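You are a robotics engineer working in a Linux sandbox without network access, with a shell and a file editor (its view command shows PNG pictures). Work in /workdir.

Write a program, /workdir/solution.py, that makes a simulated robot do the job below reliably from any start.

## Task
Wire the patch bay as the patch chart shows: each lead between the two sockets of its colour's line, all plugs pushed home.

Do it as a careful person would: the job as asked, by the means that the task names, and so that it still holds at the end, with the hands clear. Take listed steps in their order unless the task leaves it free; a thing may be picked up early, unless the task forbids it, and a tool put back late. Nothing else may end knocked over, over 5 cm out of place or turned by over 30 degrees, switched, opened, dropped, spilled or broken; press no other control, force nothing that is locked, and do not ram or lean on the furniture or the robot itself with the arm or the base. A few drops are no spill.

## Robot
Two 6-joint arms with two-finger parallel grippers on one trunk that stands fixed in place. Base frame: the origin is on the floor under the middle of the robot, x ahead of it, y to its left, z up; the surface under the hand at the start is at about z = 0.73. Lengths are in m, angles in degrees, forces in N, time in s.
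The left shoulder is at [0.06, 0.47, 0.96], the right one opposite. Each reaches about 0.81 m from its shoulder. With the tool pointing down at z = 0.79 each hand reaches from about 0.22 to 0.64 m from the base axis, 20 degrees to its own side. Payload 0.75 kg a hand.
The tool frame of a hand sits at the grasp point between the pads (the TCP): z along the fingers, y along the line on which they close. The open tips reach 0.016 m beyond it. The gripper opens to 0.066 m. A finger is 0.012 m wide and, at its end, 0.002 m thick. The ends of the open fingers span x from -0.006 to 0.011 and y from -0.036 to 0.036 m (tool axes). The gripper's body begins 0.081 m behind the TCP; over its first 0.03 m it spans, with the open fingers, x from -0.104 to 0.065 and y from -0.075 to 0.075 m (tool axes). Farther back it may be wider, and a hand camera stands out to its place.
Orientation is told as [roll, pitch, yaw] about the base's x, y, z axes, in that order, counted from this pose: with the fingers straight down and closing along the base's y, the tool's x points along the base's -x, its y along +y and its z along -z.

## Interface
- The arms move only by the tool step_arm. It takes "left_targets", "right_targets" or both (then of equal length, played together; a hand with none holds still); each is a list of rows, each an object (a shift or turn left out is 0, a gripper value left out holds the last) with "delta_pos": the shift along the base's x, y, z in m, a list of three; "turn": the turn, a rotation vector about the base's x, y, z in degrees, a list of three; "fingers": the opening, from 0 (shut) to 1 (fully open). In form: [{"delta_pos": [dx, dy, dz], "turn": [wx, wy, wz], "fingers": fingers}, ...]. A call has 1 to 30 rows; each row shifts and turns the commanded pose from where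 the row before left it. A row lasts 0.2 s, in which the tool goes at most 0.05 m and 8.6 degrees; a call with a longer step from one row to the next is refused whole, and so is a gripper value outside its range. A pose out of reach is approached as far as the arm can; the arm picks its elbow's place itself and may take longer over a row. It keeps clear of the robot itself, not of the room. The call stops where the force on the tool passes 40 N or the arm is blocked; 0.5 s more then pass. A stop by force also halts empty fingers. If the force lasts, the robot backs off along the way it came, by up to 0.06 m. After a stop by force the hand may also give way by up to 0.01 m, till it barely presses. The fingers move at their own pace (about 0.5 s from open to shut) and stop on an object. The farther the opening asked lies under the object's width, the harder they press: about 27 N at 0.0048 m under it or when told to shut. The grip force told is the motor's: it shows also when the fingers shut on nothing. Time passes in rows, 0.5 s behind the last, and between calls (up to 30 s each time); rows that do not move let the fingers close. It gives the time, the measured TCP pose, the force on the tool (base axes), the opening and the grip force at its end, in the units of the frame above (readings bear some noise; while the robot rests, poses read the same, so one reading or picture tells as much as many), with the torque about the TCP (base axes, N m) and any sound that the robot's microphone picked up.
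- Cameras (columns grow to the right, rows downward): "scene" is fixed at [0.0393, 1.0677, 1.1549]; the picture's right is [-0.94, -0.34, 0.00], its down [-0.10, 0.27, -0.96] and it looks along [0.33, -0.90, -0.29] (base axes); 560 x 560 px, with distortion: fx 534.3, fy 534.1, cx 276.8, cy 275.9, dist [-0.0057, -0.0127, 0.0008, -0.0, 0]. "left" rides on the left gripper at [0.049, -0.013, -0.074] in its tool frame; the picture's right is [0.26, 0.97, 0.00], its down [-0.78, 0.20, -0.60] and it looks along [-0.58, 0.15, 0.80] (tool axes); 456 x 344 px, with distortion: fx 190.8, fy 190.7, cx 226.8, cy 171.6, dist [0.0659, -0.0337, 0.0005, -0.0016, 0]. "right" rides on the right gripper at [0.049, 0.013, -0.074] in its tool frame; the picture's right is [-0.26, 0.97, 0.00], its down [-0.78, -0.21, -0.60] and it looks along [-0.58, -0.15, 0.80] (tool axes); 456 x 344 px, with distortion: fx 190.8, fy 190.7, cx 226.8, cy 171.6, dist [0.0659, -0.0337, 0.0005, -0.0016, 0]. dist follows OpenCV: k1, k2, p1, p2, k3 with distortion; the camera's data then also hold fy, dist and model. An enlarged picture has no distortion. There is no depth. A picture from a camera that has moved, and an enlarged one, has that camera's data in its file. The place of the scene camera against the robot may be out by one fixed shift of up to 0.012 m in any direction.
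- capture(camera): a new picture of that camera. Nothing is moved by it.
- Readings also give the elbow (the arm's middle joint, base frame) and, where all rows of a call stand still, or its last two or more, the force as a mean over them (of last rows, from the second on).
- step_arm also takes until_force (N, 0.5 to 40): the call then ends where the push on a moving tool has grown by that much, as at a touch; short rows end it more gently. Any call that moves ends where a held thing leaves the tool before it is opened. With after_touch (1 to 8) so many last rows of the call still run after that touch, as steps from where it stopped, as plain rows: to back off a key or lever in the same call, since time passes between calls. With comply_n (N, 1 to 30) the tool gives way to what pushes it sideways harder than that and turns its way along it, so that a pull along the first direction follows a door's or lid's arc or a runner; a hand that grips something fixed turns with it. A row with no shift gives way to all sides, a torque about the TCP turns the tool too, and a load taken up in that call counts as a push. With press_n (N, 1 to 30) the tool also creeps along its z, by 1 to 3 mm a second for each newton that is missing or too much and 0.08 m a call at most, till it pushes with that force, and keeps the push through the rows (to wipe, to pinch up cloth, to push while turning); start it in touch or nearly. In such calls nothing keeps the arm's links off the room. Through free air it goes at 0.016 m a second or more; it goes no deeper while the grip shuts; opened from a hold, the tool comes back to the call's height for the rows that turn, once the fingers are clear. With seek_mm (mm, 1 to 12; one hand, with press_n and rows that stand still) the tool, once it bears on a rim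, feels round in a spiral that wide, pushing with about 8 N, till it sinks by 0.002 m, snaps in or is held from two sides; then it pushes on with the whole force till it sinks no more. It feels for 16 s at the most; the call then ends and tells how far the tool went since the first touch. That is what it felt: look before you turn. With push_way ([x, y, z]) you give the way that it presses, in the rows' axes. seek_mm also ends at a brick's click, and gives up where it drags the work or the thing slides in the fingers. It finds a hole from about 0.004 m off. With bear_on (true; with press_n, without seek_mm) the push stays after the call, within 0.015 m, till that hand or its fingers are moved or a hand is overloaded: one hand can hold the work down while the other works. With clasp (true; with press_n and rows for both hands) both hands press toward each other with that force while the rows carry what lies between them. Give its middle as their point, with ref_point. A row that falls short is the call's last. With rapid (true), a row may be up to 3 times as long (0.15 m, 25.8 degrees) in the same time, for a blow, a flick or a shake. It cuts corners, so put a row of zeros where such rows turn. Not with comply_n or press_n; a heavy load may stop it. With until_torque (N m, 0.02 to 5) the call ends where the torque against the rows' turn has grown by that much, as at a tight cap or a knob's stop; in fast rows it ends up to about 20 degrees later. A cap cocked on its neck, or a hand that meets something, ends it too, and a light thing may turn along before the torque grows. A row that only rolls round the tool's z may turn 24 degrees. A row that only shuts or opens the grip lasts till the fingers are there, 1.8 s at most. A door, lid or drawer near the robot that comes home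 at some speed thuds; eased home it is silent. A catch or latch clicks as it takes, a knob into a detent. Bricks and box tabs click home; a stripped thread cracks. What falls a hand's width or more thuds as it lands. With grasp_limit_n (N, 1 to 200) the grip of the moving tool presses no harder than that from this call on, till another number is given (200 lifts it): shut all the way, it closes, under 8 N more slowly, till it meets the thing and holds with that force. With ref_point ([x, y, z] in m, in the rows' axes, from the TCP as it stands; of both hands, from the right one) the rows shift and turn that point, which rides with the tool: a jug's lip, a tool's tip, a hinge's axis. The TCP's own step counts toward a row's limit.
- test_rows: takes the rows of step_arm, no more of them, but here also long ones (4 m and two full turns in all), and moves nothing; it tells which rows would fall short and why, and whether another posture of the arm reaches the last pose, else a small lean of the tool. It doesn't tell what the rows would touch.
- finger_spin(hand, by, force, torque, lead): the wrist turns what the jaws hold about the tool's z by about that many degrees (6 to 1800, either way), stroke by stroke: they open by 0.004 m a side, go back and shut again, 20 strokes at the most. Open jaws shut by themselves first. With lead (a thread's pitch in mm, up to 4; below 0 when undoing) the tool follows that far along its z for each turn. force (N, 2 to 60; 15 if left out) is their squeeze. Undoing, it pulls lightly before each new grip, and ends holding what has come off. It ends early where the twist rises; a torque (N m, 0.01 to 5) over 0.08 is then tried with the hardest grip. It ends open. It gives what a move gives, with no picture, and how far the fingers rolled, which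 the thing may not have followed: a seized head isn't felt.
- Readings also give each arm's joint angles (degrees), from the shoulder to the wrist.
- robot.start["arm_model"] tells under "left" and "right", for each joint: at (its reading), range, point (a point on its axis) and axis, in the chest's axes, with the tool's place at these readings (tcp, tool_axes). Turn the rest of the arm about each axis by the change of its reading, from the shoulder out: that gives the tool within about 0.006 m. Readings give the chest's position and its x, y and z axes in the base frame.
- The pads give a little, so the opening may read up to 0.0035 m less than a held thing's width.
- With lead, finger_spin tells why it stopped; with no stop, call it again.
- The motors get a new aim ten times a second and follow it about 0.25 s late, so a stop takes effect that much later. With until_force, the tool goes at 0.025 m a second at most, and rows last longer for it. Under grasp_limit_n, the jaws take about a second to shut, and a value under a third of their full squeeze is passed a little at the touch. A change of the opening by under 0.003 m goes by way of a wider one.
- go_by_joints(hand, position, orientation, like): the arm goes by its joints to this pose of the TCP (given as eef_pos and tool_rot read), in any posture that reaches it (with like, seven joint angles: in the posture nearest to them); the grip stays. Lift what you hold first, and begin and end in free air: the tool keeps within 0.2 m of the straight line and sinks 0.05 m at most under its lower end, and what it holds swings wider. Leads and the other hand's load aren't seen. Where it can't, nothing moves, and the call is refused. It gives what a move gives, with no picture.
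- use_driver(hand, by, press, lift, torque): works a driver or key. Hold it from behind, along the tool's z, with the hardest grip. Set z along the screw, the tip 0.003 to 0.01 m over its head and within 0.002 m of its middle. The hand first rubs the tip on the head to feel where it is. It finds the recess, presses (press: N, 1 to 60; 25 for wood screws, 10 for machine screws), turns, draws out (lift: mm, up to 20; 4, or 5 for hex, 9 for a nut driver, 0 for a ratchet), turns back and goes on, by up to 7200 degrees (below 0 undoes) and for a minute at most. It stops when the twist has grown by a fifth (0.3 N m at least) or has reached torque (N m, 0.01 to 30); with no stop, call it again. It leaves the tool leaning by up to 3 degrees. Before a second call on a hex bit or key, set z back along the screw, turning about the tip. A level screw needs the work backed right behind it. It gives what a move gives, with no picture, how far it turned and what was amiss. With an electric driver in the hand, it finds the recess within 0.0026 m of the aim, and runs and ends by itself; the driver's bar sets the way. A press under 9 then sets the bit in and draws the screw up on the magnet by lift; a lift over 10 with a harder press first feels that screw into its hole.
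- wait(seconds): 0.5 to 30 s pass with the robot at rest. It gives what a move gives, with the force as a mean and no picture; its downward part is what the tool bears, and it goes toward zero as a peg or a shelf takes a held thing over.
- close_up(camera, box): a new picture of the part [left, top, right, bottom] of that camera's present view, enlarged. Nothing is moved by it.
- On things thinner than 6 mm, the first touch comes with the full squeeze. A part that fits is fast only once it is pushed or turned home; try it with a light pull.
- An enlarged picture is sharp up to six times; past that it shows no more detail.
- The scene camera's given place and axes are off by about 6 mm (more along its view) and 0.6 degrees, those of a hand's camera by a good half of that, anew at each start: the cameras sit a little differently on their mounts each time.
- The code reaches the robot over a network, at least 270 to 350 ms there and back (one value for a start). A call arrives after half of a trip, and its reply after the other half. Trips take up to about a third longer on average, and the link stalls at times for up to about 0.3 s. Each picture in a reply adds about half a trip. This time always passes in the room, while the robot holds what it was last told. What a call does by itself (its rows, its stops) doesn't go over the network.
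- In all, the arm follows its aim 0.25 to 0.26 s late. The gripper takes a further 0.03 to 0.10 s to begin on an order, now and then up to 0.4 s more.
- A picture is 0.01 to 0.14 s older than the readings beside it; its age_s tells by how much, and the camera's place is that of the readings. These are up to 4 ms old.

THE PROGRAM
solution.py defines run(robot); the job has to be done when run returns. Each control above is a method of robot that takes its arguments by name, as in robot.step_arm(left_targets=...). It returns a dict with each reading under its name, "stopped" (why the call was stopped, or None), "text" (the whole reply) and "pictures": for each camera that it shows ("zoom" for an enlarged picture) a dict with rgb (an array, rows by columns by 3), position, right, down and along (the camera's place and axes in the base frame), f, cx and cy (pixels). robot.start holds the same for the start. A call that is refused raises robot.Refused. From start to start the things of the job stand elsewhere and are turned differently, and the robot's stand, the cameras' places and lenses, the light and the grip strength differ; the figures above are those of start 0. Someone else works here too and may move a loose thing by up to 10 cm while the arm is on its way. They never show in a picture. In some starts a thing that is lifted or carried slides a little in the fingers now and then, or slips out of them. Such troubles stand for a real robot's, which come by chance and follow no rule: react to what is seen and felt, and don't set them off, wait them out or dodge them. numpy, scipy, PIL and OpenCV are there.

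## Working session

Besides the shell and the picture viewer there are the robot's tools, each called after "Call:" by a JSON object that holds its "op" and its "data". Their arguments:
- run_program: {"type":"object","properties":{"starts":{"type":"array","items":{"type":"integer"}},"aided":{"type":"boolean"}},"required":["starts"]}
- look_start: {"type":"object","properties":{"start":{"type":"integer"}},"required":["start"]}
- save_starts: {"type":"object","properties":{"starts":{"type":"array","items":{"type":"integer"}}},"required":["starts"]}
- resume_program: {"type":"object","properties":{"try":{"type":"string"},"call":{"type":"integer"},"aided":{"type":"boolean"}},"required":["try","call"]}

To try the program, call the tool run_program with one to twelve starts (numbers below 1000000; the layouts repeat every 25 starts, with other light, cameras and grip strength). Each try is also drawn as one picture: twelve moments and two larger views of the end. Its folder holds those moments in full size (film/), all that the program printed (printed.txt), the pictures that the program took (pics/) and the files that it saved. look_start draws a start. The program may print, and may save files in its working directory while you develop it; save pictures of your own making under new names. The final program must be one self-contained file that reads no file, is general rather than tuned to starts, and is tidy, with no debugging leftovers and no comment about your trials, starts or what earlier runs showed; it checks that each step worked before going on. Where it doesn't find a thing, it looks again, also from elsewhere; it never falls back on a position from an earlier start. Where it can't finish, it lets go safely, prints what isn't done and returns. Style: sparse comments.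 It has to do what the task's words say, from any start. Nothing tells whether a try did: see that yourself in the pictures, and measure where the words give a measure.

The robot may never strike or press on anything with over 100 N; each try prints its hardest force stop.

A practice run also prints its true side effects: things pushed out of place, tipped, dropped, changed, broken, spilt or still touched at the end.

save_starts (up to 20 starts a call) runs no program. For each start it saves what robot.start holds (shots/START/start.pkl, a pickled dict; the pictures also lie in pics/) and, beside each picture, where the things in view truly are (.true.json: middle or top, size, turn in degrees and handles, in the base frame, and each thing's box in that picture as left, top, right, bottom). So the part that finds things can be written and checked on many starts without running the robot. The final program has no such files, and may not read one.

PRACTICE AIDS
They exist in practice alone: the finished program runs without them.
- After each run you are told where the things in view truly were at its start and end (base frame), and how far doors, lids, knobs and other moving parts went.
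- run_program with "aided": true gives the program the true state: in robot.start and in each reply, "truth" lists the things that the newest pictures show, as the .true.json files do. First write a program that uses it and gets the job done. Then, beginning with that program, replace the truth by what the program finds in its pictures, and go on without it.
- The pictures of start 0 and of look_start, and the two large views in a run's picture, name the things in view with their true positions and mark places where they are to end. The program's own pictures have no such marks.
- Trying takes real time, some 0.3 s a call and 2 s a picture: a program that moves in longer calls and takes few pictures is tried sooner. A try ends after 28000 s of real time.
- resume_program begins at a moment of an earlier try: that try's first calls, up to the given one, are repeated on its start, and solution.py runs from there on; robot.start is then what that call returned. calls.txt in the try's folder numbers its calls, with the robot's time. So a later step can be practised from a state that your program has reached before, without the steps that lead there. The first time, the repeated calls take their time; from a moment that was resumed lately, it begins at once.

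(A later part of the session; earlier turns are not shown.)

```bash
cd /workdir && ls && wc -l src/* && cat src/a_arm.py
```

```text
__pycache__
an1.py
an2.py
an3.py
an4.py
an5.py
an6.py
an7.py
dyn.pkl
fr.pkl
lib.py
mk.sh
mont.py
old
pics
plot.py
pnp.pkl
runs
shots
solution.py
src
start0
sumlog.py
t1.py
t10.py
t11.py
t12.py
t13.py
t14.py
t15.py
t16.py
t17.py
t18.py
t19.py
t2.py
t20.py
t21.py
t22.py
t23.py
t24.py
t25.py
t26.py
t27.py
t28.py
t29.py
t3.py
t30.py
t31.py
t32.py
t33.py
t34.py
t35.py
t36.py
t37.py
t38.py
t39.py
t4.py
t40.py
t41.py
t42.py
t43.py
t44.py
t45.py
t46.py
t5.py
t6.py
t7.py
t8.py
t9.py
top.py
v
   359 src/a_arm.py
    56 src/b_grid.py
   163 src/c_bay.py
   234 src/d_plugs.py
    32 src/dev_rec.py
   101 src/e_room.py
    40 src/f_chart.py
   111 src/g_table.py
   168 src/h_insert.py
   416 src/i_job.py
    93 src/x_exp1.py
   107 src/x_exp2.py
    94 src/x_exp3.py
    19 src/x_full.py
    31 src/x_survey.py
  2024 total
"""Wires a patch bay as its chart shows: lower row first, then the upper row."""
import collections
import contextlib
import functools
import itertools
import re

import cv2
import numpy as np
from scipy.optimize import least_squares
from scipy.spatial.transform import Rotation

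X, Y, Z = np.eye(3)
DEG = np.pi / 180
TABLE = 0.73
OPEN = 0.066
DOWN = np.diag([-1.0, 1.0, -1.0])


class Trouble(Exception):
    """A step did not work."""


def unit(v):
    return v / np.linalg.norm(v, axis=-1, keepdims=True)


def rot(v):
    return cv2.Rodrigues(np.asarray(v, float))[0]


def rotvec(R):
    return Rotation.from_matrix(R).as_rotvec()


def pose(R, p):
    T = np.eye(4)
    T[:3, :3], T[:3, 3] = R, p
    return T


def inv(T):
    return pose(T[:3, :3].T, -T[:3, :3].T @ T[:3, 3])


def apply(T, p):
    return np.asarray(p) @ T[:3, :3].T + T[:3, 3]


def shifted(T, d):
    return pose(T[:3, :3], T[:3, 3] + d)


def aimed(yaw=0.0, pitch=0.0, roll=0.0):
    """Tool facing yaw, its fingers swung forward by pitch and to the left by roll (degrees)."""
    return rot(Z * yaw * DEG) @ rot(X * roll * DEG) @ rot(-Y * pitch * DEG) @ DOWN


def heading(v):
    return np.arctan2(v[1], v[0]) / DEG


def level(yaw):
    """Level directions with these headings."""
    yaw = np.multiply(yaw, DEG)
    return np.stack([np.cos(yaw), np.sin(yaw), 0 * yaw], -1)


def lattice(*axes):
    return np.array(list(itertools.product(*axes)), float)


# ---------------------------------------------------------------- arms

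class Arm:
    """Kinematics of one arm, the errors of its readings, and its motion."""

    JOINTS = [0, 1, 3, 4, 5, 6]
    PLAY = np.array([0.27, 0.58, 0.40, 0.05, 0.05, 0.03]) * DEG
    STIFFNESS = np.array([50.0, 150, 190, 60, 100, 50])
    # Spread of the errors: joint zeros, bending under weight, turn and shift of the camera.
    SPREAD = np.r_[np.array([1, 0.7, 0.7, 2.5, 1.5, 2.5]) * DEG, np.array([1, 1.5, 4, 4]) * DEG,
                   [0.35 * DEG] * 3, [0.003] * 3]

    def __init__(self, rig, side):
        self.rig, self.side = rig, side
        self.sign = 1 if side == "left" else -1
        model = rig.state["arm_model"][side]
        chest = np.array(rig.state["chest position"])
        self.axes = unit(np.array(model["axis"])[self.JOINTS])
        self.points = np.array(model["point"])[self.JOINTS] + chest
        self.at = np.array(model["at"])[self.JOINTS] * DEG
        self.limits = np.array(model["range"])[self.JOINTS] * DEG
        self.home = pose(rot(rotvec(np.array(model["tool_axes"]).T)), model["tcp"] + chest)
        self.wrist = apply(inv(self.home), self.points[4])
        self.shoulder = self.points[1]
        picture = rig.state["pictures"][side]
        self.lens = {k: v for k, v in picture.items() if k != "rgb"}
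        self.size = picture["rgb"].shape[1::-1]
        self.mount = inv(self.home) @ camera_pose(picture)
        self.errors = np.zeros(len(self.SPREAD))
        self.white = np.full(3, 160.0)
        self.q, self.aim, self.doubt = self.at.copy(), self.at.copy(), 1.0

    @property
    def opening(self):
        return float(self.read("opening"))

    def read(self, name):
        return np.array(self.rig.state[f"{self.side}_{name}"])

    def chain(self, q):
        """Joint axes, points on them and the tool's pose."""
        R, t = np.eye(3), np.zeros(3)
        axes, points = np.empty((6, 3)), np.empty((6, 3))
        for j, (a, p) in enumerate(zip(self.axes, self.points)):
            axes[j], points[j] = R @ a, R @ p + t
            R = R @ rot(a * (q[j] - self.at[j]))
            t = points[j] - R @ p
        return axes, points, pose(R, t) @ self.home

    def fk(self, q):
        return self.chain(q)[2]

    def levers(self, q):
        axes, points, T = self.chain(q)
        r = apply(T, [0, 0, -0.12]) - points
        return r[:, 0] * axes[:, 1] - r[:, 1] * axes[:, 0]

    def bend(self, levers, errors):
        return errors[:6] + np.r_[0, errors[6:10], 0] * levers

    def true(self, q):
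        return self.fk(q + self.bend(self.levers(q), self.errors))

    @property
    def tool(self):
        return self.true(self.q)

    def eye(self, errors=None):
        """The camera's pose in the tool frame."""
        e = self.errors if errors is None else errors
        return pose(self.mount[:3, :3] @ rot(e[10:13]), self.mount[:3, 3] + e[13:16])

    def ik(self, T):
        """Joint angles with the elbow up and the wrist bent down, or None."""
        w = apply(T, self.wrist) - self.shoulder
        upper, fore = self.points[2] - self.shoulder, self.points[4] - self.points[2]
        a, b, c = (np.linalg.norm(v) for v in (upper, fore, w))
        if not abs(a - b) + 0.02 < c < a + b - 1e-4:
            return None
        out = np.cross(self.axes[1], Z)
        rise = np.arctan2(w[2], np.hypot(*w[:2]))
        d1 = np.arctan2(upper[2], upper @ out) - rise - np.arccos((a * a + c * c - b * b) / (2 * a * c))
        d2 = np.arctan2(fore[2], fore @ out) - rise + np.arccos((b * b + c * c - a * a) / (2 * b * c)) - d1
        q = self.at + [(heading(w) - heading(out)) * DEG * self.axes[0][2], d1, d2, 0, 0, 0]
        q[3:5] = 0
        axes, _, straight = self.chain(q)
        ahead, side = straight[:3, 2], axes[4]
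        z = T[:3, 2]
        q[4] = np.arccos(np.clip(ahead @ z, -1, 1))
        hinge = np.cross(ahead, z)
        q[3] = np.arctan2(np.cross(side, hinge) @ axes[3], side @ hinge)
        axes, _, near = self.chain(q)
        q[5] += np.arctan2(np.cross(near[:3, 0], T[:3, 0]) @ axes[5], near[:3, 0] @ T[:3, 0])
        return self.refine((q + np.pi) % (2 * np.pi) - np.pi, T, 1)

    def refine(self, q, T, steps=3):
        for _ in range(steps):
            axes, points, now = self.chain(q)
            J = np.c_[np.cross(axes, now[:3, 3] - points), 0.2 * axes].T
            miss = np.r_[T[:3, 3] - now[:3, 3], 0.2 * rotvec(T[:3, :3] @ now[:3, :3].T)]
            q = q + np.linalg.solve(J.T @ J + 1e-7 * np.eye(6), J.T @ miss)
        return q

    def solve(self, T):
        """Joint readings at which the tool truly has this pose, or None."""
        q = self.ik(T)
        if q is None:
            return None
        return q - self.bend(self.levers(q - self.errors[:6]), self.errors)

    def margin(self, T):
        """Degrees left to the nearest joint stop or singular posture."""
        q = self.solve(T)
        if q is None:
            return -90.0
        room = np.minimum(q - self.limits[:, 0], self.limits[:, 1] - q) / DEG
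        return min(room.min() - 3, (q[2] / DEG - 30) / 2, q[4] / DEG - 10, 100 - abs(q[3]) / DEG)

    def update(self):
        R = Rotation.from_euler("xyz", self.read("tool_rot"), degrees=True).as_matrix() @ DOWN
        q = self.read("joint angles")[self.JOINTS] * DEG
        self.q = self.refine(q, pose(R, self.read("eef_pos")), 2)

    def plan(self, start, targets, step, turn):
        """Joint readings, row by row, along straight lines through the targets."""
        path = [start]
        for T in targets:
            q0, q1 = path[-1], self.solve(T)
            if q1 is None:
                raise Trouble(f"the {self.side} hand cannot reach {T[:3, 3].round(3)}")
            A, B = self.fk(q0), self.fk(q1)
            angle = max(np.linalg.norm(rotvec(B[:3, :3] @ A[:3, :3].T)), 0.7 * np.abs(q1 - q0).max()) / DEG
            n = int(max(np.linalg.norm(B[:3, 3] - A[:3, 3]) / step, angle / turn)) + 1
            for t in np.arange(1, n + 1) / n:
                q = q0 + t * (q1 - q0)
                if angle < 60:
                    R = rot(t * rotvec(B[:3, :3] @ A[:3, :3].T)) @ A[:3, :3]
                else:
                    R = self.fk(q)[:3, :3]
                line = self.ik(pose(R, A[:3, 3] + t * (B[:3, 3] - A[:3, 3])))
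                good = line is not None and line[2] > 24 * DEG and np.abs(line - q).max() < 60 * DEG
                path.append(line if good else q)
        return path

    def aims(self, path):
        """Commands that lead the joints along a path, taking up their friction play as they reverse."""
        play, aims = np.clip(self.aim - path[0], -self.PLAY, self.PLAY), []
        for q0, q1 in zip(path, path[1:]):
            play = np.clip(play + 8 * (q1 - q0), -self.PLAY, self.PLAY)
            aims.append(q1 + play)
        return aims

    def steer(self, aims, fingers=None, **options):
        rows, poses = [], [self.fk(q) for q in [self.aim, *aims]]
        for A, B in zip(poses, poses[1:]):
            shift, turn = B[:3, 3] - A[:3, 3], rotvec(B[:3, :3] @ A[:3, :3].T) / DEG
            n = int(max(np.linalg.norm(shift) / 0.049, np.linalg.norm(turn) / 8.5)) + 1
            rows += [{"delta_pos": (shift / n).tolist(), "turn": (turn / n).tolist()} for _ in range(n)]
        if fingers is not None:
            rows[0]["fingers"] = min(fingers / OPEN, 1.0)
        self.aim = aims[-1]
        return self.send(rows, **options)

    def send(self, rows, **options):
        for k in range(0, len(rows), 30):
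            reply = self.rig.call("step_arm", **{self.side + "_targets": rows[k:k + 30]}, **options)
            if reply["stopped"]:
                self.aim, self.doubt = self.q.copy(), 1.0
                break
        return reply

    def move(self, *targets, step=0.035, turn=7.5, **options):
        """A move through free air, from which the arm learns how its joints trail their commands."""
        path = self.plan(self.q, targets, step, turn)
        aims = self.aims(path)
        reply = self.steer(aims, **options)
        if not reply["stopped"]:
            lag, span = self.aim - self.q, np.abs(path[-1] - path[0]).max()
            play = aims[-1] - path[-1] if span > 5 * DEG else np.clip(lag, -self.PLAY, self.PLAY)
            # The wrist strays anew with every move, so only a part of its miss is worth correcting.
            self.doubt += 0.02 + (span / (15 * DEG)) ** 2
            self.aim = self.q + play + (lag - play) * np.r_[0, 0, 0, 1, 1, 1] / (1 + self.doubt)
            self.doubt /= 1 + self.doubt
        return reply

    def give(self, point, force):
        """How far the joints yield when this point of the tool exerts a force."""
        axes, points, T = self.chain(self.q)
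        return np.cross(axes, apply(T, point) - points) @ force / self.STIFFNESS

    def grip(self, width):
        return self.send([{"fingers": min(width / OPEN, 1.0)}])


# ---------------------------------------------------------------- pictures

def camera_pose(picture):
    R = np.array([picture["right"], picture["down"], picture["along"]]).T
    return pose(rot(rotvec(R)), picture["position"])


class View:
    """A picture of a hand camera, with the arm's posture when it was taken."""

    def __init__(self, arm, picture):
        self.arm, self.rgb, self.lens = arm, picture["rgb"], picture
        # The arm may have settled a little since its last reading.
        read = arm.fk(arm.q)
        self.q = arm.q = arm.refine(arm.q, shifted(read, picture["position"] - (read @ arm.mount)[:3, 3]), 1)
        self.levers = arm.levers(self.q)
        self.swing = inv(arm.fk(self.q) @ arm.mount) @ camera_pose(picture)
        self.place()

    def place(self):
        self.pose = self.arm.true(self.q) @ self.arm.eye() @ self.swing
        self.in_tool = self.arm.eye() @ pose(self.swing[:3, :3], 0)
        self.tool = self.pose @ inv(self.in_tool)

    def shades(self):
        return shades(self)

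    def soft(self):
        return cv2.GaussianBlur(np.sqrt(self.rgb.astype(np.float32) + 5), (0, 0), 0.8)

    def project(self, points, camera=None):
        return pixels(self.lens, apply(inv(self.pose if camera is None else camera), points))

    def rays(self, px):
        """Directions in the camera's frame."""
        lens = self.lens
        K = np.array([[lens["f"], 0, lens["cx"]], [0, lens.get("fy", lens["f"]), lens["cy"]], [0, 0, 1]])
        xy = cv2.undistortPoints(np.reshape(px, (-1, 1, 2)).astype(float), K, lens.get("dist"))[:, 0]
        return unit(np.c_[xy, np.ones(len(xy))])

    def inside(self, px, margin=0):
        h, w = self.rgb.shape[:2]
        return ((px >= margin) & (px <= [w - 1 - margin, h - 1 - margin])).all(-1)


def pixels(lens, c):
    z = np.maximum(c[..., 2], 1e-3)
    x, y = c[..., 0] / z, c[..., 1] / z
    if lens.get("dist") is not None:
        k1, k2, p1, p2, k3 = lens["dist"]
        r2 = np.minimum(x * x + y * y, 3.0)
        g = 1 + r2 * (k1 + r2 * (k2 + r2 * k3))
        x, y = x * g + 2 * p1 * x * y + p2 * (r2 + 2 * x * x), y * g + p1 * (r2 + 2 * y * y) + 2 * p2 * x * y
    return np.stack([lens["f"] * x + lens["cx"], lens.get("fy", lens["f"]) * y + lens["cy"]], -1)


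def sample(image, px):
    px = np.asarray(px, np.float32)
    grid = px.reshape(-1, px.shape[-2], 2)
    out = cv2.remap(image, grid[..., 0], grid[..., 1], cv2.INTER_LINEAR, borderMode=cv2.BORDER_REPLICATE)
    return out.reshape(px.shape[:-1] + image.shape[2:])


class Rig:
    """The robot and its latest readings."""

    def __init__(self, robot):
        self.robot, self.state = robot, dict(robot.start)
        self.arms = [Arm(self, "left"), Arm(self, "right")]
        self.sounds = []

    def call(self, name, **arguments):
        reply = getattr(self.robot, name)(**arguments)
        self.sounds += re.findall("snap|pop", reply.get("heard") or "")
        if "left_eef_pos" in reply:
            self.state.update(reply)
            for arm in self.arms:
                arm.update()
        return reply

    def look(self, arm, points=None, border=8):
        """The whole view, or a close-up round these points."""
        if points is None:
            return View(arm, self.call("capture", camera=arm.side)["pictures"][arm.side])
        px = pixels(arm.lens, apply(inv(arm.tool @ arm.eye()), points))
        size = np.array(arm.size)
        low, high = np.clip(px.min(0) - border, 0, size), np.clip(px.max(0) + border, 0, size)
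        span = size * np.clip(((high - low) / size).max(), 1 / 6, 1)
        corner = np.clip((low + high - span) / 2, 0, size - span)
        box = [int(round(v)) for v in (*corner, *(corner + span))]
        return View(arm, self.call("close_up", camera=arm.side, box=box)["pictures"]["zoom"])
```

```bash
cd /workdir && cat src/b_grid.py src/c_bay.py
```

```text
# ---------------------------------------------------------------- rows of sockets

def dark_spots(rgb, most=90):
    """Centres of the most distinct dark, round spots."""
    grey = rgb.max(2).astype(np.float32)
    grey = np.minimum(grey / (cv2.dilate(cv2.blur(grey, (3, 3)), np.ones((25, 25))) + 25), 1)
    best = np.zeros_like(grey)
    for sigma in (2.0, 2.8, 4.0, 5.6):
        soft = cv2.GaussianBlur(grey, (0, 0), sigma)
        xx, yy, xy = (cv2.Sobel(soft, cv2.CV_32F, i, j) for i, j in ((2, 0), (0, 2), (1, 1)))
        best = np.maximum(best, sigma ** 2 * ((xx + yy) / 2 - np.hypot((xx - yy) / 2, xy)))
    best = cv2.GaussianBlur(best, (0, 0), 1.0)
    v, u = np.nonzero((best == cv2.dilate(best, np.ones((7, 7)))) & (best > 0.25 * best.max()))
    order = np.argsort(-best[v, u])[:most]
    return np.c_[u, v][order].astype(float)


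def even_runs(points, least):
    """Runs of points in line whose spacing changes only as perspective changes it."""
    runs = []
    for a, p in enumerate(points):
        for b in np.argsort(np.linalg.norm(points - p, axis=1))[1:9]:
            run, step = [a, b], points[b] - p
            while np.linalg.norm(step) > 8:
                miss = (points - points[run[-1]] - step) @ np.array([step, [-step[1], step[0]]]).T / (step @ step)
                miss = np.hypot(miss[:, 0], 2 * miss[:, 1])
                if miss.min() > 0.25:
                    break
                run.append(miss.argmin())
                step = points[run[-1]] - points[run[-2]]
            if len(run) >= least:
                runs.append(run)
    return runs


def find_grids(view):
    """Patterns of two rows of eight spots, as pixels: lower row first, columns from the left."""
    spots = dark_spots(view.rgb)
    rays = view.rays(spots)
    flat = rays[:, :2] / rays[:, 2:] * view.lens["f"]
    world = rays @ view.pose[:3, :3].T
    runs = [r for r in even_runs(flat, 8) if len(r) == 8 and np.cross(world[r[0]], world[r[-1]])[2] < 0]
    model = np.array([[c, r] for r in range(2) for c in range(8)], float)
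    grids = []
    for lower, upper in itertools.permutations(runs, 2):
        if set(lower) & set(upper) or (world[upper, 2] < world[lower, 2]).any():
            continue
        H = cv2.findHomography(model, flat[lower + upper])[0]
        if H is not None:
            fitted = cv2.perspectiveTransform(model[None], H)[0]
            miss = np.linalg.norm(fitted - flat[lower + upper], axis=1).max()
            if miss < 2.5:
                grids.append((miss, spots[lower + upper]))
    return [grid for _, grid in sorted(grids, key=lambda g: g[0])]


# ---------------------------------------------------------------- the bay

SOCKETS = np.array([[0, (3.5 - column) * 0.033, (row - 0.5) * 0.040] for row in range(2) for column in range(8)])
PANEL_HEIGHT = TABLE + 0.0555


def nut_pattern(cell):
    y, z = np.abs(np.meshgrid(*[np.arange(-0.0088, 0.00881, cell)] * 2))
    pattern = np.where(np.maximum(z, z / 2 + y * 0.866) < 0.007, 0.62, 1.0)
    pattern[np.hypot(y, z) < 0.0037] = 0.15
    return cv2.GaussianBlur(pattern.astype(np.float32), (0, 0), 0.0005 / cell)


class Bay:
    """The panel's place, fitted together with both arms' errors to all sightings of its sockets.

    Its frame lies amid the sockets, with x into the panel and z up.
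    """

    JITTER = np.r_[[0.12 * DEG] * 3, [0.0003] * 3]

    def __init__(self, rig):
        self.rig, self.sightings, self.place = rig, [], None

    @property
    def pose(self):
        return pose(rot(Z * self.place[3]), self.place[:3])

    def socket(self, index):
        return apply(self.pose, SOCKETS[index])

    def mouth(self, index):
        return self.pose @ pose(np.eye(3), SOCKETS[index])

    def recognise(self, view):
        """Takes in a view that shows all sixteen sockets; tells whether it does."""
        for grid in find_grids(view):
            rays = view.rays(grid)
            flat = rays[:, :2] / rays[:, 2:]
            _, turn, shift = cv2.solvePnP(SOCKETS, flat, np.eye(3), None, flags=cv2.SOLVEPNP_SQPNP)
            seen = pose(rot(turn), shift[:, 0])
            T = view.pose @ seen
            miss = np.abs(view.project(SOCKETS, inv(seen)) - grid).max()
            if miss < 2.5 and T[2, 2] > 0.96 and T[0, 0] > 0.7 and abs(T[2, 3] - PANEL_HEIGHT) < 0.05:
                if self.place is None:
                    self.place = np.r_[T[:3, 3], heading(T[:3, 0]) * DEG]
                blank = apply(T, SOCKETS + [0, 0.0135, 0])
                view.arm.white = np.median(sample(view.rgb, view.project(blank)), 0) + 3.0
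                return self.learn(view, T @ inv(self.pose))
        return False

    def empty_sockets(self, view, panel):
        """Numbers and pixels of the empty sockets in view."""
        cell = 0.0004
        y, z = np.meshgrid(np.arange(-0.145, 0.145, cell), np.arange(-0.045, 0.045, cell))
        px = view.project(apply(panel, np.dstack([0 * y, y, z])))
        pattern = nut_pattern(cell)
        half = len(pattern) // 2
        fit = cv2.matchTemplate(sample(view.rgb.mean(2).astype(np.float32), px), pattern, cv2.TM_CCOEFF_NORMED)
        whole = cv2.erode(view.inside(px).astype(np.uint8), np.ones_like(pattern, np.uint8))[half:-half, half:-half]
        peaks = (fit == cv2.dilate(fit, np.ones((15, 15)))) & (fit > 0.8) & (whole > 0)
        found = {}
        for v, u in np.argwhere(peaks[1:-1, 1:-1]) + 1:
            tops = [(a - c) / (2 * (a + c - 2 * b) - 1e-9) for a, b, c in (fit[v, u - 1:u + 2], fit[v - 1:v + 2, u])]
            spot = np.r_[0, [y[0, 0], z[0, 0]] + cell * (np.add([u, v], tops) + half)]
            off = np.linalg.norm(SOCKETS - spot, axis=1)
            if off.min() < 0.014 and fit[v, u] > found.get(off.argmin(), [0])[0]:
                found[off.argmin()] = fit[v, u], view.project(apply(panel, spot))
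        return np.array(list(found), int), np.array([px for _, px in found.values()])

    def linearise(self, view, index, px):
        """Misses in pixels, and their slopes along the arm's errors and the bay's place."""
        arm, points = view.arm, self.socket(index)
        view.place()
        axes, pivots, _ = arm.chain(view.q + arm.bend(view.levers, arm.errors))
        R, t = view.pose[:3, :3], view.pose[:3, 3]

        def about(axes, pivots):
            return np.cross(axes, points[:, None] - pivots)

        def along(axes):
            return np.tile(axes, (len(points), 1, 1))

        joints = about(axes, pivots)
        moves = np.concatenate([-joints, -joints[:, 1:5] * view.levers[1:5, None], -about(R.T, t),
                                -along(view.tool[:3, :3].T), along(np.eye(3)), about(Z, self.place[:3])], 1) @ R
        c, rays = (points - t) @ R, view.rays(px)
        flat = c[:, :2] / c[:, 2:]
        slopes = (moves[..., :2] - flat[:, None] * moves[..., 2:]) / c[:, None, 2:]
        f = view.lens["f"]
        return f * (rays[:, :2] / rays[:, 2:] - flat).ravel(), f * slopes.transpose(0, 2, 1).reshape(2 * len(c), -1)

    def match(self, view, guess=np.eye(4)):
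        """The empty sockets in view, without those that disagree with the rest."""
        index, px = self.empty_sockets(view, guess @ self.pose)
        while len(index):
            miss, slopes = self.linearise(view, index, px)
            J = slopes[:, 10:16] * 20 * self.JITTER
            rest = miss - J @ np.linalg.solve(J.T @ J + 0.1 * np.eye(6), J.T @ miss)
            rest = np.hypot(rest[::2], rest[1::2])
            if rest.max() < view.lens["f"] * 0.005:
                break
            index, px = np.delete(index, rest.argmax()), np.delete(px, rest.argmax(), 0)
        return index, px

    def learn(self, view, guess=np.eye(4)):
        """Adds a view to the fit; tells whether it shows any socket."""
        index, px = self.match(view, guess)
        if len(index):
            self.sightings.append((view, index, px))
            self.fit()
        return len(index) > 0

    def follow(self, view, slide=0.002):
        """Updates the place of the bay, which may slide on the table; gives the empty sockets in view."""
        index, px = self.match(view)
        if len(index):
            miss, slopes = self.linearise(view, index, px)
            spread = np.r_[2 * self.JITTER, slide, slide, 0, slide / 0.19]
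            J = slopes[:, 10:] * spread
            step = spread * np.linalg.solve(J.T @ J + 0.2 * np.eye(10), J.T @ miss)
            self.place = self.place + step[6:]
            log('follow', index, step[6:9] * 1000, step[9] / DEG)
        return index

    def find_hole(self, view, index):
        """The pose of a socket's mouth from a view between the fingers, or None."""
        angles = np.arange(0, 360, 15) * DEG
        ring = np.c_[0 * angles, np.cos(angles), np.sin(angles)]
        grey = np.log(cv2.GaussianBlur(view.rgb.mean(2).astype(np.float32) + 8, (0, 0), 0.7))

        def contrast(offsets, inner, outer):
            centres = SOCKETS[index] + np.c_[np.zeros(len(offsets)), offsets]
            a, b = (sample(grey, view.project(apply(self.pose, centres[:, None] + r * ring))) for r in (inner, outer))
            return np.sort(np.minimum(b - a, 1.0), axis=1)[:, 6:].mean(1)

        grid = lattice(*[np.arange(-0.005, 0.0051, 0.0005)] * 2)
        start = grid[contrast(grid, 0.0029, 0.0047).argmax()]
        best, score = climb(lambda offsets: contrast(offsets, 0.0033, 0.0039), start, [0.0003] * 2, 3)
        log('hole', best * 1000, round(score, 2))
        return self.mouth(index) @ pose(np.eye(3), np.r_[0, best]) if score > 0.4 else None

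    def fit(self):
        left, right = self.rig.arms
        n = len(Arm.SPREAD)
        spread = np.r_[Arm.SPREAD, Arm.SPREAD, 1, 1, 0.001, 1]
        for _ in range(6):
            now = np.r_[left.errors, right.errors, self.place]
            prior = np.r_[np.zeros(2 * n), self.place[:2], PANEL_HEIGHT, self.place[3]]
            H, g = np.diag(spread ** -2.0), (prior - now) / spread ** 2
            for view, index, px in self.sightings:
                miss, slopes = self.linearise(view, index, px)
                jitter = slopes[:, 10:16] * self.JITTER
                weighted = np.linalg.solve(jitter @ jitter.T + 0.1 * np.eye(len(miss)), slopes).T
                own = np.r_[np.arange(n) + n * (view.arm is right), 2 * n + np.arange(4)]
                H[np.ix_(own, own)] += weighted @ slopes
                g[own] += weighted @ miss
            step = np.linalg.solve(H, g)
            left.errors, right.errors, self.place = np.split(now + step, [n, 2 * n])
            if np.abs(step).max() < 3e-4:
                break
```

```bash
cd /workdir && cat src/d_plugs.py src/e_room.py
```

```text
# ---------------------------------------------------------------- plugs

# Tints as the logarithms of red and of blue over green, with the panel as white.
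TINTS = {"red": (1.1, -0.05), "orange": (0.62, -0.9), "yellow": (0.15, -1.1), "green": (-0.8, -0.55),
         "blue": (-0.55, 0.62), "purple": (0.42, 0.68), "white": (0.0, 0.0)}
WOOD = np.array([0.26, -0.46])
# A plug's radius, and the places of its parts along it from the middle of its coloured body.
RADIUS, SHOULDER, TIP, TAIL = 0.007, 0.015, 0.045, -0.025


def ramp(value, zero, one):
    return np.clip((value - zero) / (one - zero), 0, 1).astype(np.float32)


def shades(view):
    """How surely each pixel has each lead's colour, or is black, grey or wood."""
    rgb = cv2.GaussianBlur(view.rgb.astype(np.float32) + 3, (0, 0), 0.7) / view.arm.white
    tint = np.log(rgb[..., ::2] / rgb[..., 1:2]) - WOOD
    wood = ramp(np.linalg.norm(tint, axis=2), 0.28, 0.14)
    value = rgb.max(2)
    value /= np.median(value[wood > 0.5]) if wood.sum() > 500 else np.percentile(value, 70)
    ways = np.array(list(TINTS.values())) - WOOD
    nearest = np.argmin(np.linalg.norm(tint[:, :, None] - ways, axis=3), axis=2)
    lit = ramp(value, 0.25, 0.4)
    maps = {name: lit * (nearest == k) * ramp(tint @ way / (way @ way), 0.3, 0.7)
            for k, (name, way) in enumerate(zip(TINTS, ways))}
    maps["black"] = 1 - lit
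    maps["grey"] = np.maximum(maps["white"], maps["black"])
    maps["white"] *= ramp(value, 0.65, 0.9)
    maps["wood"] = wood * lit
    return maps


def climb(score, start, steps, rounds=4):
    """Pattern search for the best parameters; score takes many sets at once."""
    moves = lattice(*[(0, -1, 1)] * len(start))
    best, steps = np.array(start, float), np.array(steps, float)
    for _ in range(rounds):
        for _ in range(8):
            scores = score(best + moves * steps)
            best = best + moves[scores.argmax()] * steps
            if not scores.argmax():
                break
        steps /= 2
    return best, scores.max()


def plug_score(view, colour, centres, axes):
    """How well plugs with these middles and directions match the picture, from 0 to 1."""
    sight = unit(centres - view.pose[:3, 3])
    side = unit(np.cross(axes, sight))
    lean = (axes * sight).sum(1, keepdims=True)
    slant = np.abs(lean) / np.sqrt(1 - lean ** 2)

    def mean(name, along, across, bulge=0):
        s, t = (g.ravel() for g in np.meshgrid(along, across))
        s = s + bulge * np.sign(s) * slant * np.sqrt(np.maximum(RADIUS ** 2 - t ** 2, 0))
        points = centres[:, None] + s[..., None] * axes[:, None] + t[:, None] * side[:, None]
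        return sample(view.shades[name], view.project(points)).mean(1)

    length = np.linspace(-0.012, 0.012, 7)
    body = mean(colour, length, np.linspace(-0.0058, 0.0058, 5))
    beside = mean(colour, length, [-0.0082, 0.0082])
    ends = (mean(colour, [-0.0135, 0.0135], [-0.005, 0.005], 1) - mean(colour, [-0.0165, 0.0165], [-0.005, 0.005], 1))
    reach = np.linspace(0.025, 0.041, 6)
    pin = mean("grey", reach, [-0.0022, 0, 0.0022]) - 0.5 * mean("grey", reach, [-0.0042, 0.0042])
    relief = mean("black", [-0.019, -0.022], [-0.0015, 0.0015]) - mean("black", [0.019, 0.022], [-0.0015, 0.0015]) / 2
    cable = mean(colour, [-0.029, -0.033], [0]) - mean(colour, [0.029, 0.033], [0])
    return 0.5 * body - 0.3 * beside + 0.15 * ends + 0.2 * pin + 0.1 * relief + 0.05 * cable


class Plug:
    def __init__(self, colour, centre, axis, score):
        self.colour, self.centre, self.axis, self.score = colour, centre, axis, score

    def at(self, along):
        return self.centre + np.multiply.outer(along, self.axis)

    def moved(self, T):
        return Plug(self.colour, apply(T, self.centre), T[:3, :3] @ self.axis, self.score)


def lying(params):
    x, y, yaw = params.T
    return np.c_[x, y, 0 * x + TABLE + RADIUS], np.c_[np.cos(yaw), np.sin(yaw), 0 * x]


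def find_plugs(view, colour, region, in_sight=lambda point: True):
    """Plugs of this colour that lie on the table within the bounds of these points, the surest first."""
    cell, low, high = 0.0015, np.min(region, 0)[:2], np.max(region, 0)[:2]
    grid = np.dstack(np.broadcast_arrays(*np.ix_(*map(np.arange, low, high, (cell, cell))), TABLE + RADIUS))
    px = view.project(grid)
    cover = cv2.GaussianBlur(sample(view.shades[colour], px) * view.inside(px), (0, 0), 0.005 / cell)
    seeds = grid[(cover == cv2.dilate(cover, np.ones((7, 7)))) & (cover > 0.5) & (cover < 0.97)]

    def score(params):
        return plug_score(view, colour, *lying(params))

    plugs = []
    for seed in filter(in_sight, seeds):
        turns = np.c_[np.tile(seed[:2], (36, 1)), np.arange(36) * 10 * DEG]
        scores = score(turns)
        if scores.max() < 0.3:
            continue
        first = turns[scores.argmax()]
        tries = [climb(score, first + [0, 0, flip], [0.002, 0.002, 6 * DEG]) for flip in (0, np.pi)]
        best, value = max(tries, key=lambda t: t[1])
        plugs.append(Plug(colour, *(v[0] for v in lying(best[None])), value))
    return distinct([p for p in plugs if p.score > 0.45], 0.012)


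def triangulate(views, plug):
    """The plug as several views show it together; it may be propped up."""
    sight = plug.centre - views[-1].pose[:3, 3]

    def placed(params):
        x, y, rise, yaw, tilt = params.T[..., None]
        centres = plug.centre + x * X + y * Y + rise * sight / sight[2]
        return centres, np.cos(tilt) * level(yaw[:, 0]) + np.sin(tilt) * Z

    def score(params):
        return np.mean([plug_score(view, plug.colour, *placed(params)) for view in views], 0)

    starts = lattice([0], [0], np.arange(0, 0.06, 0.003), [heading(plug.axis)], np.arange(-40, 41, 10) * DEG)
    best, value = climb(score, starts[score(starts).argmax()], [0.001, 0.001, 0.003, 3, 5 * DEG], 2)
    return Plug(plug.colour, *(v[0] for v in placed(best[None])), value)


def distinct(plugs, gap):
    kept = []
    for plug in sorted(plugs, key=lambda p: -p.score):
        if all(np.linalg.norm(plug.centre - p.centre) > gap for p in kept):
            kept.append(plug)
    return kept


# Points on a plug's edges, seen from behind: place along it, radius, angle round it, and slope if on a flank.
FAR, NEAR = np.r_[112:145:8, -144:-111:8], np.r_[-60:61:12]
EDGES = np.array(
    [(place, radius, angle * DEG, np.nan) for place, radius, angles in (
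        (-0.0242, 0.0029, FAR), (-0.0152, 0.0041, NEAR), (-0.0147, 0.0063, FAR), (0.0148, 0.0068, NEAR),
        (0.0442, 0.003, NEAR)) for angle in angles]
    + [(place, radius + slope * (place - first), side * 90 * DEG, slope) for first, last, radius, slope in (
        (-0.023, -0.017, 0.0031, 0.12), (-0.012, 0.012, 0.0067, 0), (0.026, 0.043, 0.0031, 0))
       for place in np.linspace(first, last, 8) for side in (1, -1)])


def outlines(centres, axes, eye):
    """Points on the edges of many plugs, and the edges' normals across the line of sight."""
    place, radius, angle, slope = EDGES.T[..., None]
    centres, axes, flank = centres[:, None], axes[:, None], ~np.isnan(slope)
    side = unit(np.cross(axes, centres - eye))
    near = np.cross(axes, side)
    angle = angle - flank * np.sign(angle) * radius / ((eye - centres) * near).sum(2, keepdims=True)
    out = np.cos(angle) * near + np.sin(angle) * side
    points = centres + place * axes + radius * out
    tangents = np.where(flank, axes + np.nan_to_num(slope) * out, np.cos(angle) * side - np.sin(angle) * near)
    return points, unit(np.cross(tangents, points - eye))


def edge_score(view, centres, axes, upto=TIP):
    points, normals = (v[:, EDGES[:, 0] <= upto] for v in outlines(centres, axes, view.pose[:3, 3]))
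    a, b = (sample(view.soft, view.project(points + s * normals)) for s in (0.0005, -0.0005))
    return np.minimum(np.linalg.norm(a - b, axis=2) / 2, 1).mean(1)


def edge_offsets(view, points, normals, reach):
    """How far along the normals the picture's edges lie, and how distinct they are."""
    cell = 0.25 * np.linalg.norm(points[0] - view.pose[:3, 3]) / view.lens["f"]
    t = np.arange(-int(2 * reach / cell) - 4, int(2 * reach / cell) + 5) * cell
    line = sample(view.soft, view.project(points[:, None] + t[:, None] * normals[:, None]))
    step, t = np.linalg.norm(line[:, 8:] - line[:, :-8], axis=2), t[4:-4]
    step = cv2.blur(step, (3, 1))
    peak = (step == cv2.dilate(step, np.ones((1, 7)))) * np.sqrt(step) * np.exp(-0.5 * (t / reach) ** 2)
    best = peak.argmax(1)
    return t[best], ramp(step[np.arange(len(best)), best], 0.15, 0.8) * (np.abs(t[best]) < 1.9 * reach)


def fit_outline(view, plug, spread):
    """The plug nearby whose outline follows the picture; spread is for its shift and turn in the tool's axes."""
    prior, R = plug, np.kron(np.eye(2), view.tool[:3, :3])
    weights = R @ np.diag(np.array(spread) ** -2.0) @ R.T
    for reach in (0.0006, 0.0004, 0.0003):
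        points, normals = (v[0] for v in outlines(plug.centre[None], plug.axis[None], view.pose[:3, 3]))
        offsets, trust = edge_offsets(view, points, normals, reach)
        trust *= view.inside(view.project(points), 3)
        J = np.c_[normals, np.cross(points - plug.centre, normals)]
        back = np.r_[prior.centre - plug.centre, np.cross(plug.axis, prior.axis)]
        step = np.zeros(6)
        for _ in range(5):
            w = trust / (1 + ((offsets - J @ step) / (0.5 * reach)) ** 2) / 0.0004 ** 2
            step = np.linalg.solve(J.T * w @ J + weights, J.T @ (w * offsets) + weights @ back)
        agreed = np.mean(trust * (np.abs(offsets - J @ step) < 0.0003))
        plug = Plug(plug.colour, plug.centre + step[:3], rot(step[3:]) @ plug.axis, agreed)
    return plug


def find_held(view, guess):
    """The plug between the fingers, in the tool frame."""
    R = view.tool[:3, :3]

    def placed(params):
        along, y, lift, tilt = params.T[..., None]
        up = np.cross(Y, guess.axis)
        centres = guess.centre + along * guess.axis + y * Y + lift * up
        return apply(view.tool, centres), (np.cos(tilt) * guess.axis + np.sin(tilt) * up) @ R.T

    def score(params):
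        return edge_score(view, *placed(params))

    fits = []
    for slide, tilt in ((2, 4), (8, 12), (14, 36)):
        grid = lattice(range(-slide, slide + 1), (-0.8, 0, 0.8), [0], range(-tilt, tilt + 1, 2))
        grid *= [0.001, 0.001, 0.001, DEG]
        for start in grid[np.argsort(-score(grid))[:2]]:
            best = climb(score, start, [0.0005, 0.0003, 0.001, DEG], 2)[0]
            plug = Plug(guess.colour, *(v[0] for v in placed(best[None])), 0)
            fits.append(fit_outline(view, plug, [0.002, 0.0007, 0.002, DEG, 5 * DEG, DEG]))
        plug = max(fits, key=lambda p: p.score)
        if plug.score > 0.8:
            break
    return plug.moved(inv(view.tool))


def find_seated(view, colour, mouth):
    """The plug that stands in a socket, in the frame of its mouth, or None."""
    places = lattice(np.arange(-0.046, -0.008, 0.0005), np.arange(-0.003, 0.0031, 0.0005), [0])
    centres, axes = apply(mouth, places), np.tile(mouth[:3, 0], (len(places), 1))
    edges, tints = edge_score(view, centres, axes, SHOULDER), plug_score(view, colour, centres, axes)
    best = np.argmax(edges + tints / 2)
    log('seated', colour, places[best, :2] * 1000, round(edges[best], 2), round(tints[best], 2))
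    return Plug(colour, places[best], X, edges[best]) if edges[best] > 0.6 and tints[best] > 0.3 else None


# ---------------------------------------------------------------- free space

FINGERTIP = np.array([0.003, 0, 0.016])


def hand_balls(opening):
    """Balls (x, y, z, radius in the tool frame) that stand for the hand and wrist."""
    w = opening / 2
    pairs = [(0.003, w + 0.002, 0.008, 0.006), (0.002, w + 0.005, -0.01, 0.010), (0, w + 0.011, -0.035, 0.016),
             (0, w + 0.016, -0.06, 0.022), (0, 0.055, -0.1, 0.028), (0, 0.02, -0.1, 0.028)]
    singles = [(0.052, 0, -0.075, 0.024), (-0.08, 0, -0.125, 0.032), (-0.04, 0, -0.14, 0.025),
               (0, 0, -0.145, 0.036), (0, 0, -0.2, 0.042)]
    return np.array(singles + [(x, s * y, z, r) for x, y, z, r in pairs for s in (1, -1)])


def box_gap(points, low, high):
    out = np.maximum(np.subtract(low, points), points - high)
    return np.linalg.norm(np.maximum(out, 0), axis=-1) + np.minimum(out.max(-1), 0)


def rod_gap(points, a, b):
    t = np.clip((points - a) @ (b - a) / ((b - a) @ (b - a)), 0, 1)
    return np.linalg.norm(points - a - t[..., None] * (b - a), axis=-1)


class Room:
    """What the hands must keep clear of, apart from the table top."""

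    def __init__(self, rig, bay):
        self.rig, self.bay = rig, bay
        self.chart = None
        self.filled = {}

    def gap(self, points, plugs=True):
        """Distances to the bay, its plugs, the chart, the wall with what hangs on it, the shelf and the stand."""
        x, y = self.bay.place[:2]
        gaps = [box_gap(apply(inv(self.bay.pose), points), [-0.004, -0.15, -1], [0.15, 0.15, 0.057]),
                box_gap(points, [x + 0.095, -1, 0.92], [2, y - 0.07, 2]),
                box_gap(points, [x + 0.095, -1, 1.04], [2, 1, 2]),
                box_gap(points, [-1, -1, 0.775], [0.172, 1, 0.835]),
                x + 0.21 - points[..., 0], points[..., 1] - y + 0.595]
        gaps += [rod_gap(points, arm.shoulder, arm.shoulder - 0.1 * Z) - 0.09 for arm in self.rig.arms]
        if plugs:
            gaps.append(self.plug_gap(points))
        if self.chart is not None:
            gaps.append(box_gap(apply(inv(self.chart), points), [0, -0.215, -0.3], [0.3, 0.215, 0.11]))
        return np.min(gaps, axis=0)

    def plug_gap(self, points):
        local = apply(inv(self.bay.pose), points)
        gaps = [rod_gap(local, SOCKETS[k], SOCKETS[k] - 0.045 * X) - RADIUS for k in self.filled]
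        return np.min([np.ones(local.shape[:-1]), *gaps], axis=0)

    def hazard(self, outlines):
        """The cost of laying things down with these outlines, near the table's edges or an obstacle."""
        x, y, _ = np.moveaxis(outlines - self.bay.place[:3], -1, 0)
        off = (x < -0.222) | (np.abs(y) > 0.565) | (self.gap(outlines, plugs=False) < 0.015)
        return 1000.0 * off.any(1) + 15 * ramp(x.min(1), -0.195, -0.222)

    def work_area(self, points, border=0):
        """Whether points lie where the plugged leads need the table."""
        x, y, _ = np.moveaxis(points - self.bay.place[:3], -1, 0)
        return (x < border - 0.01) & (np.abs(y) < 0.295 + border)

    def clearance(self, T, opening, plugs=True):
        balls = hand_balls(opening)
        return (self.gap(apply(T, balls[:, :3]), plugs) - balls[:, 3]).min()

    def allows(self, arm, T, opening, clearance=0.008, margin=1):
        return arm.margin(T) > margin and self.clearance(T, opening) > clearance

    def route(self, arm, q, goal, opening, held=None):
        """Poses that lead from these joint readings to the goal through free air."""
        start, balls = arm.true(q), hand_balls(opening)
        if held is not None:
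            balls = np.r_[balls, np.c_[held.at(np.array([TAIL, SHOULDER, TIP])), [0.005] * 3]]

        def room(T):
            points = apply(T, balls[:, :3])
            return (np.minimum(self.gap(points), points[:, 2] - TABLE - 0.02) - balls[:, 3]).min()

        def drawn_back(T, height, back):
            x, y, z = T[:3, 3]
            return pose(T[:3, :3], [max(min(x, self.bay.place[0] - back), min(x, 0.29)), y, max(z, height)])

        wanted, best = min(0.02, room(start) - 0.003, room(goal) - 0.003), (-1, None)
        detours = [(0.8, -1), (0.8, 0), (0.8, 0.11), (0.84, 0.11), (0.84, 0.16), (0.88, 0.13), (0.93, 0.13)]
        ways = [[]] + [[drawn_back(T, *detour) for T in ends]
                       for detour in detours for ends in ([goal], [start], [start, goal])]
        for way in ways:
            if all(arm.margin(T) > 0 for T in way):
                least = min(room(arm.true(q)) for q in arm.plan(q, way + [goal], 0.025, 12))
                if least >= wanted:
                    return way + [goal]
                best = max(best, (least, way), key=lambda b: b[0])
        log('tight route', round(wanted, 3), round(best[0], 3))
        if best[0] < min(wanted, 0.005) - 0.005:
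            raise Trouble(f"the {arm.side} hand finds no free way")
        return best[1] + [goal]
```

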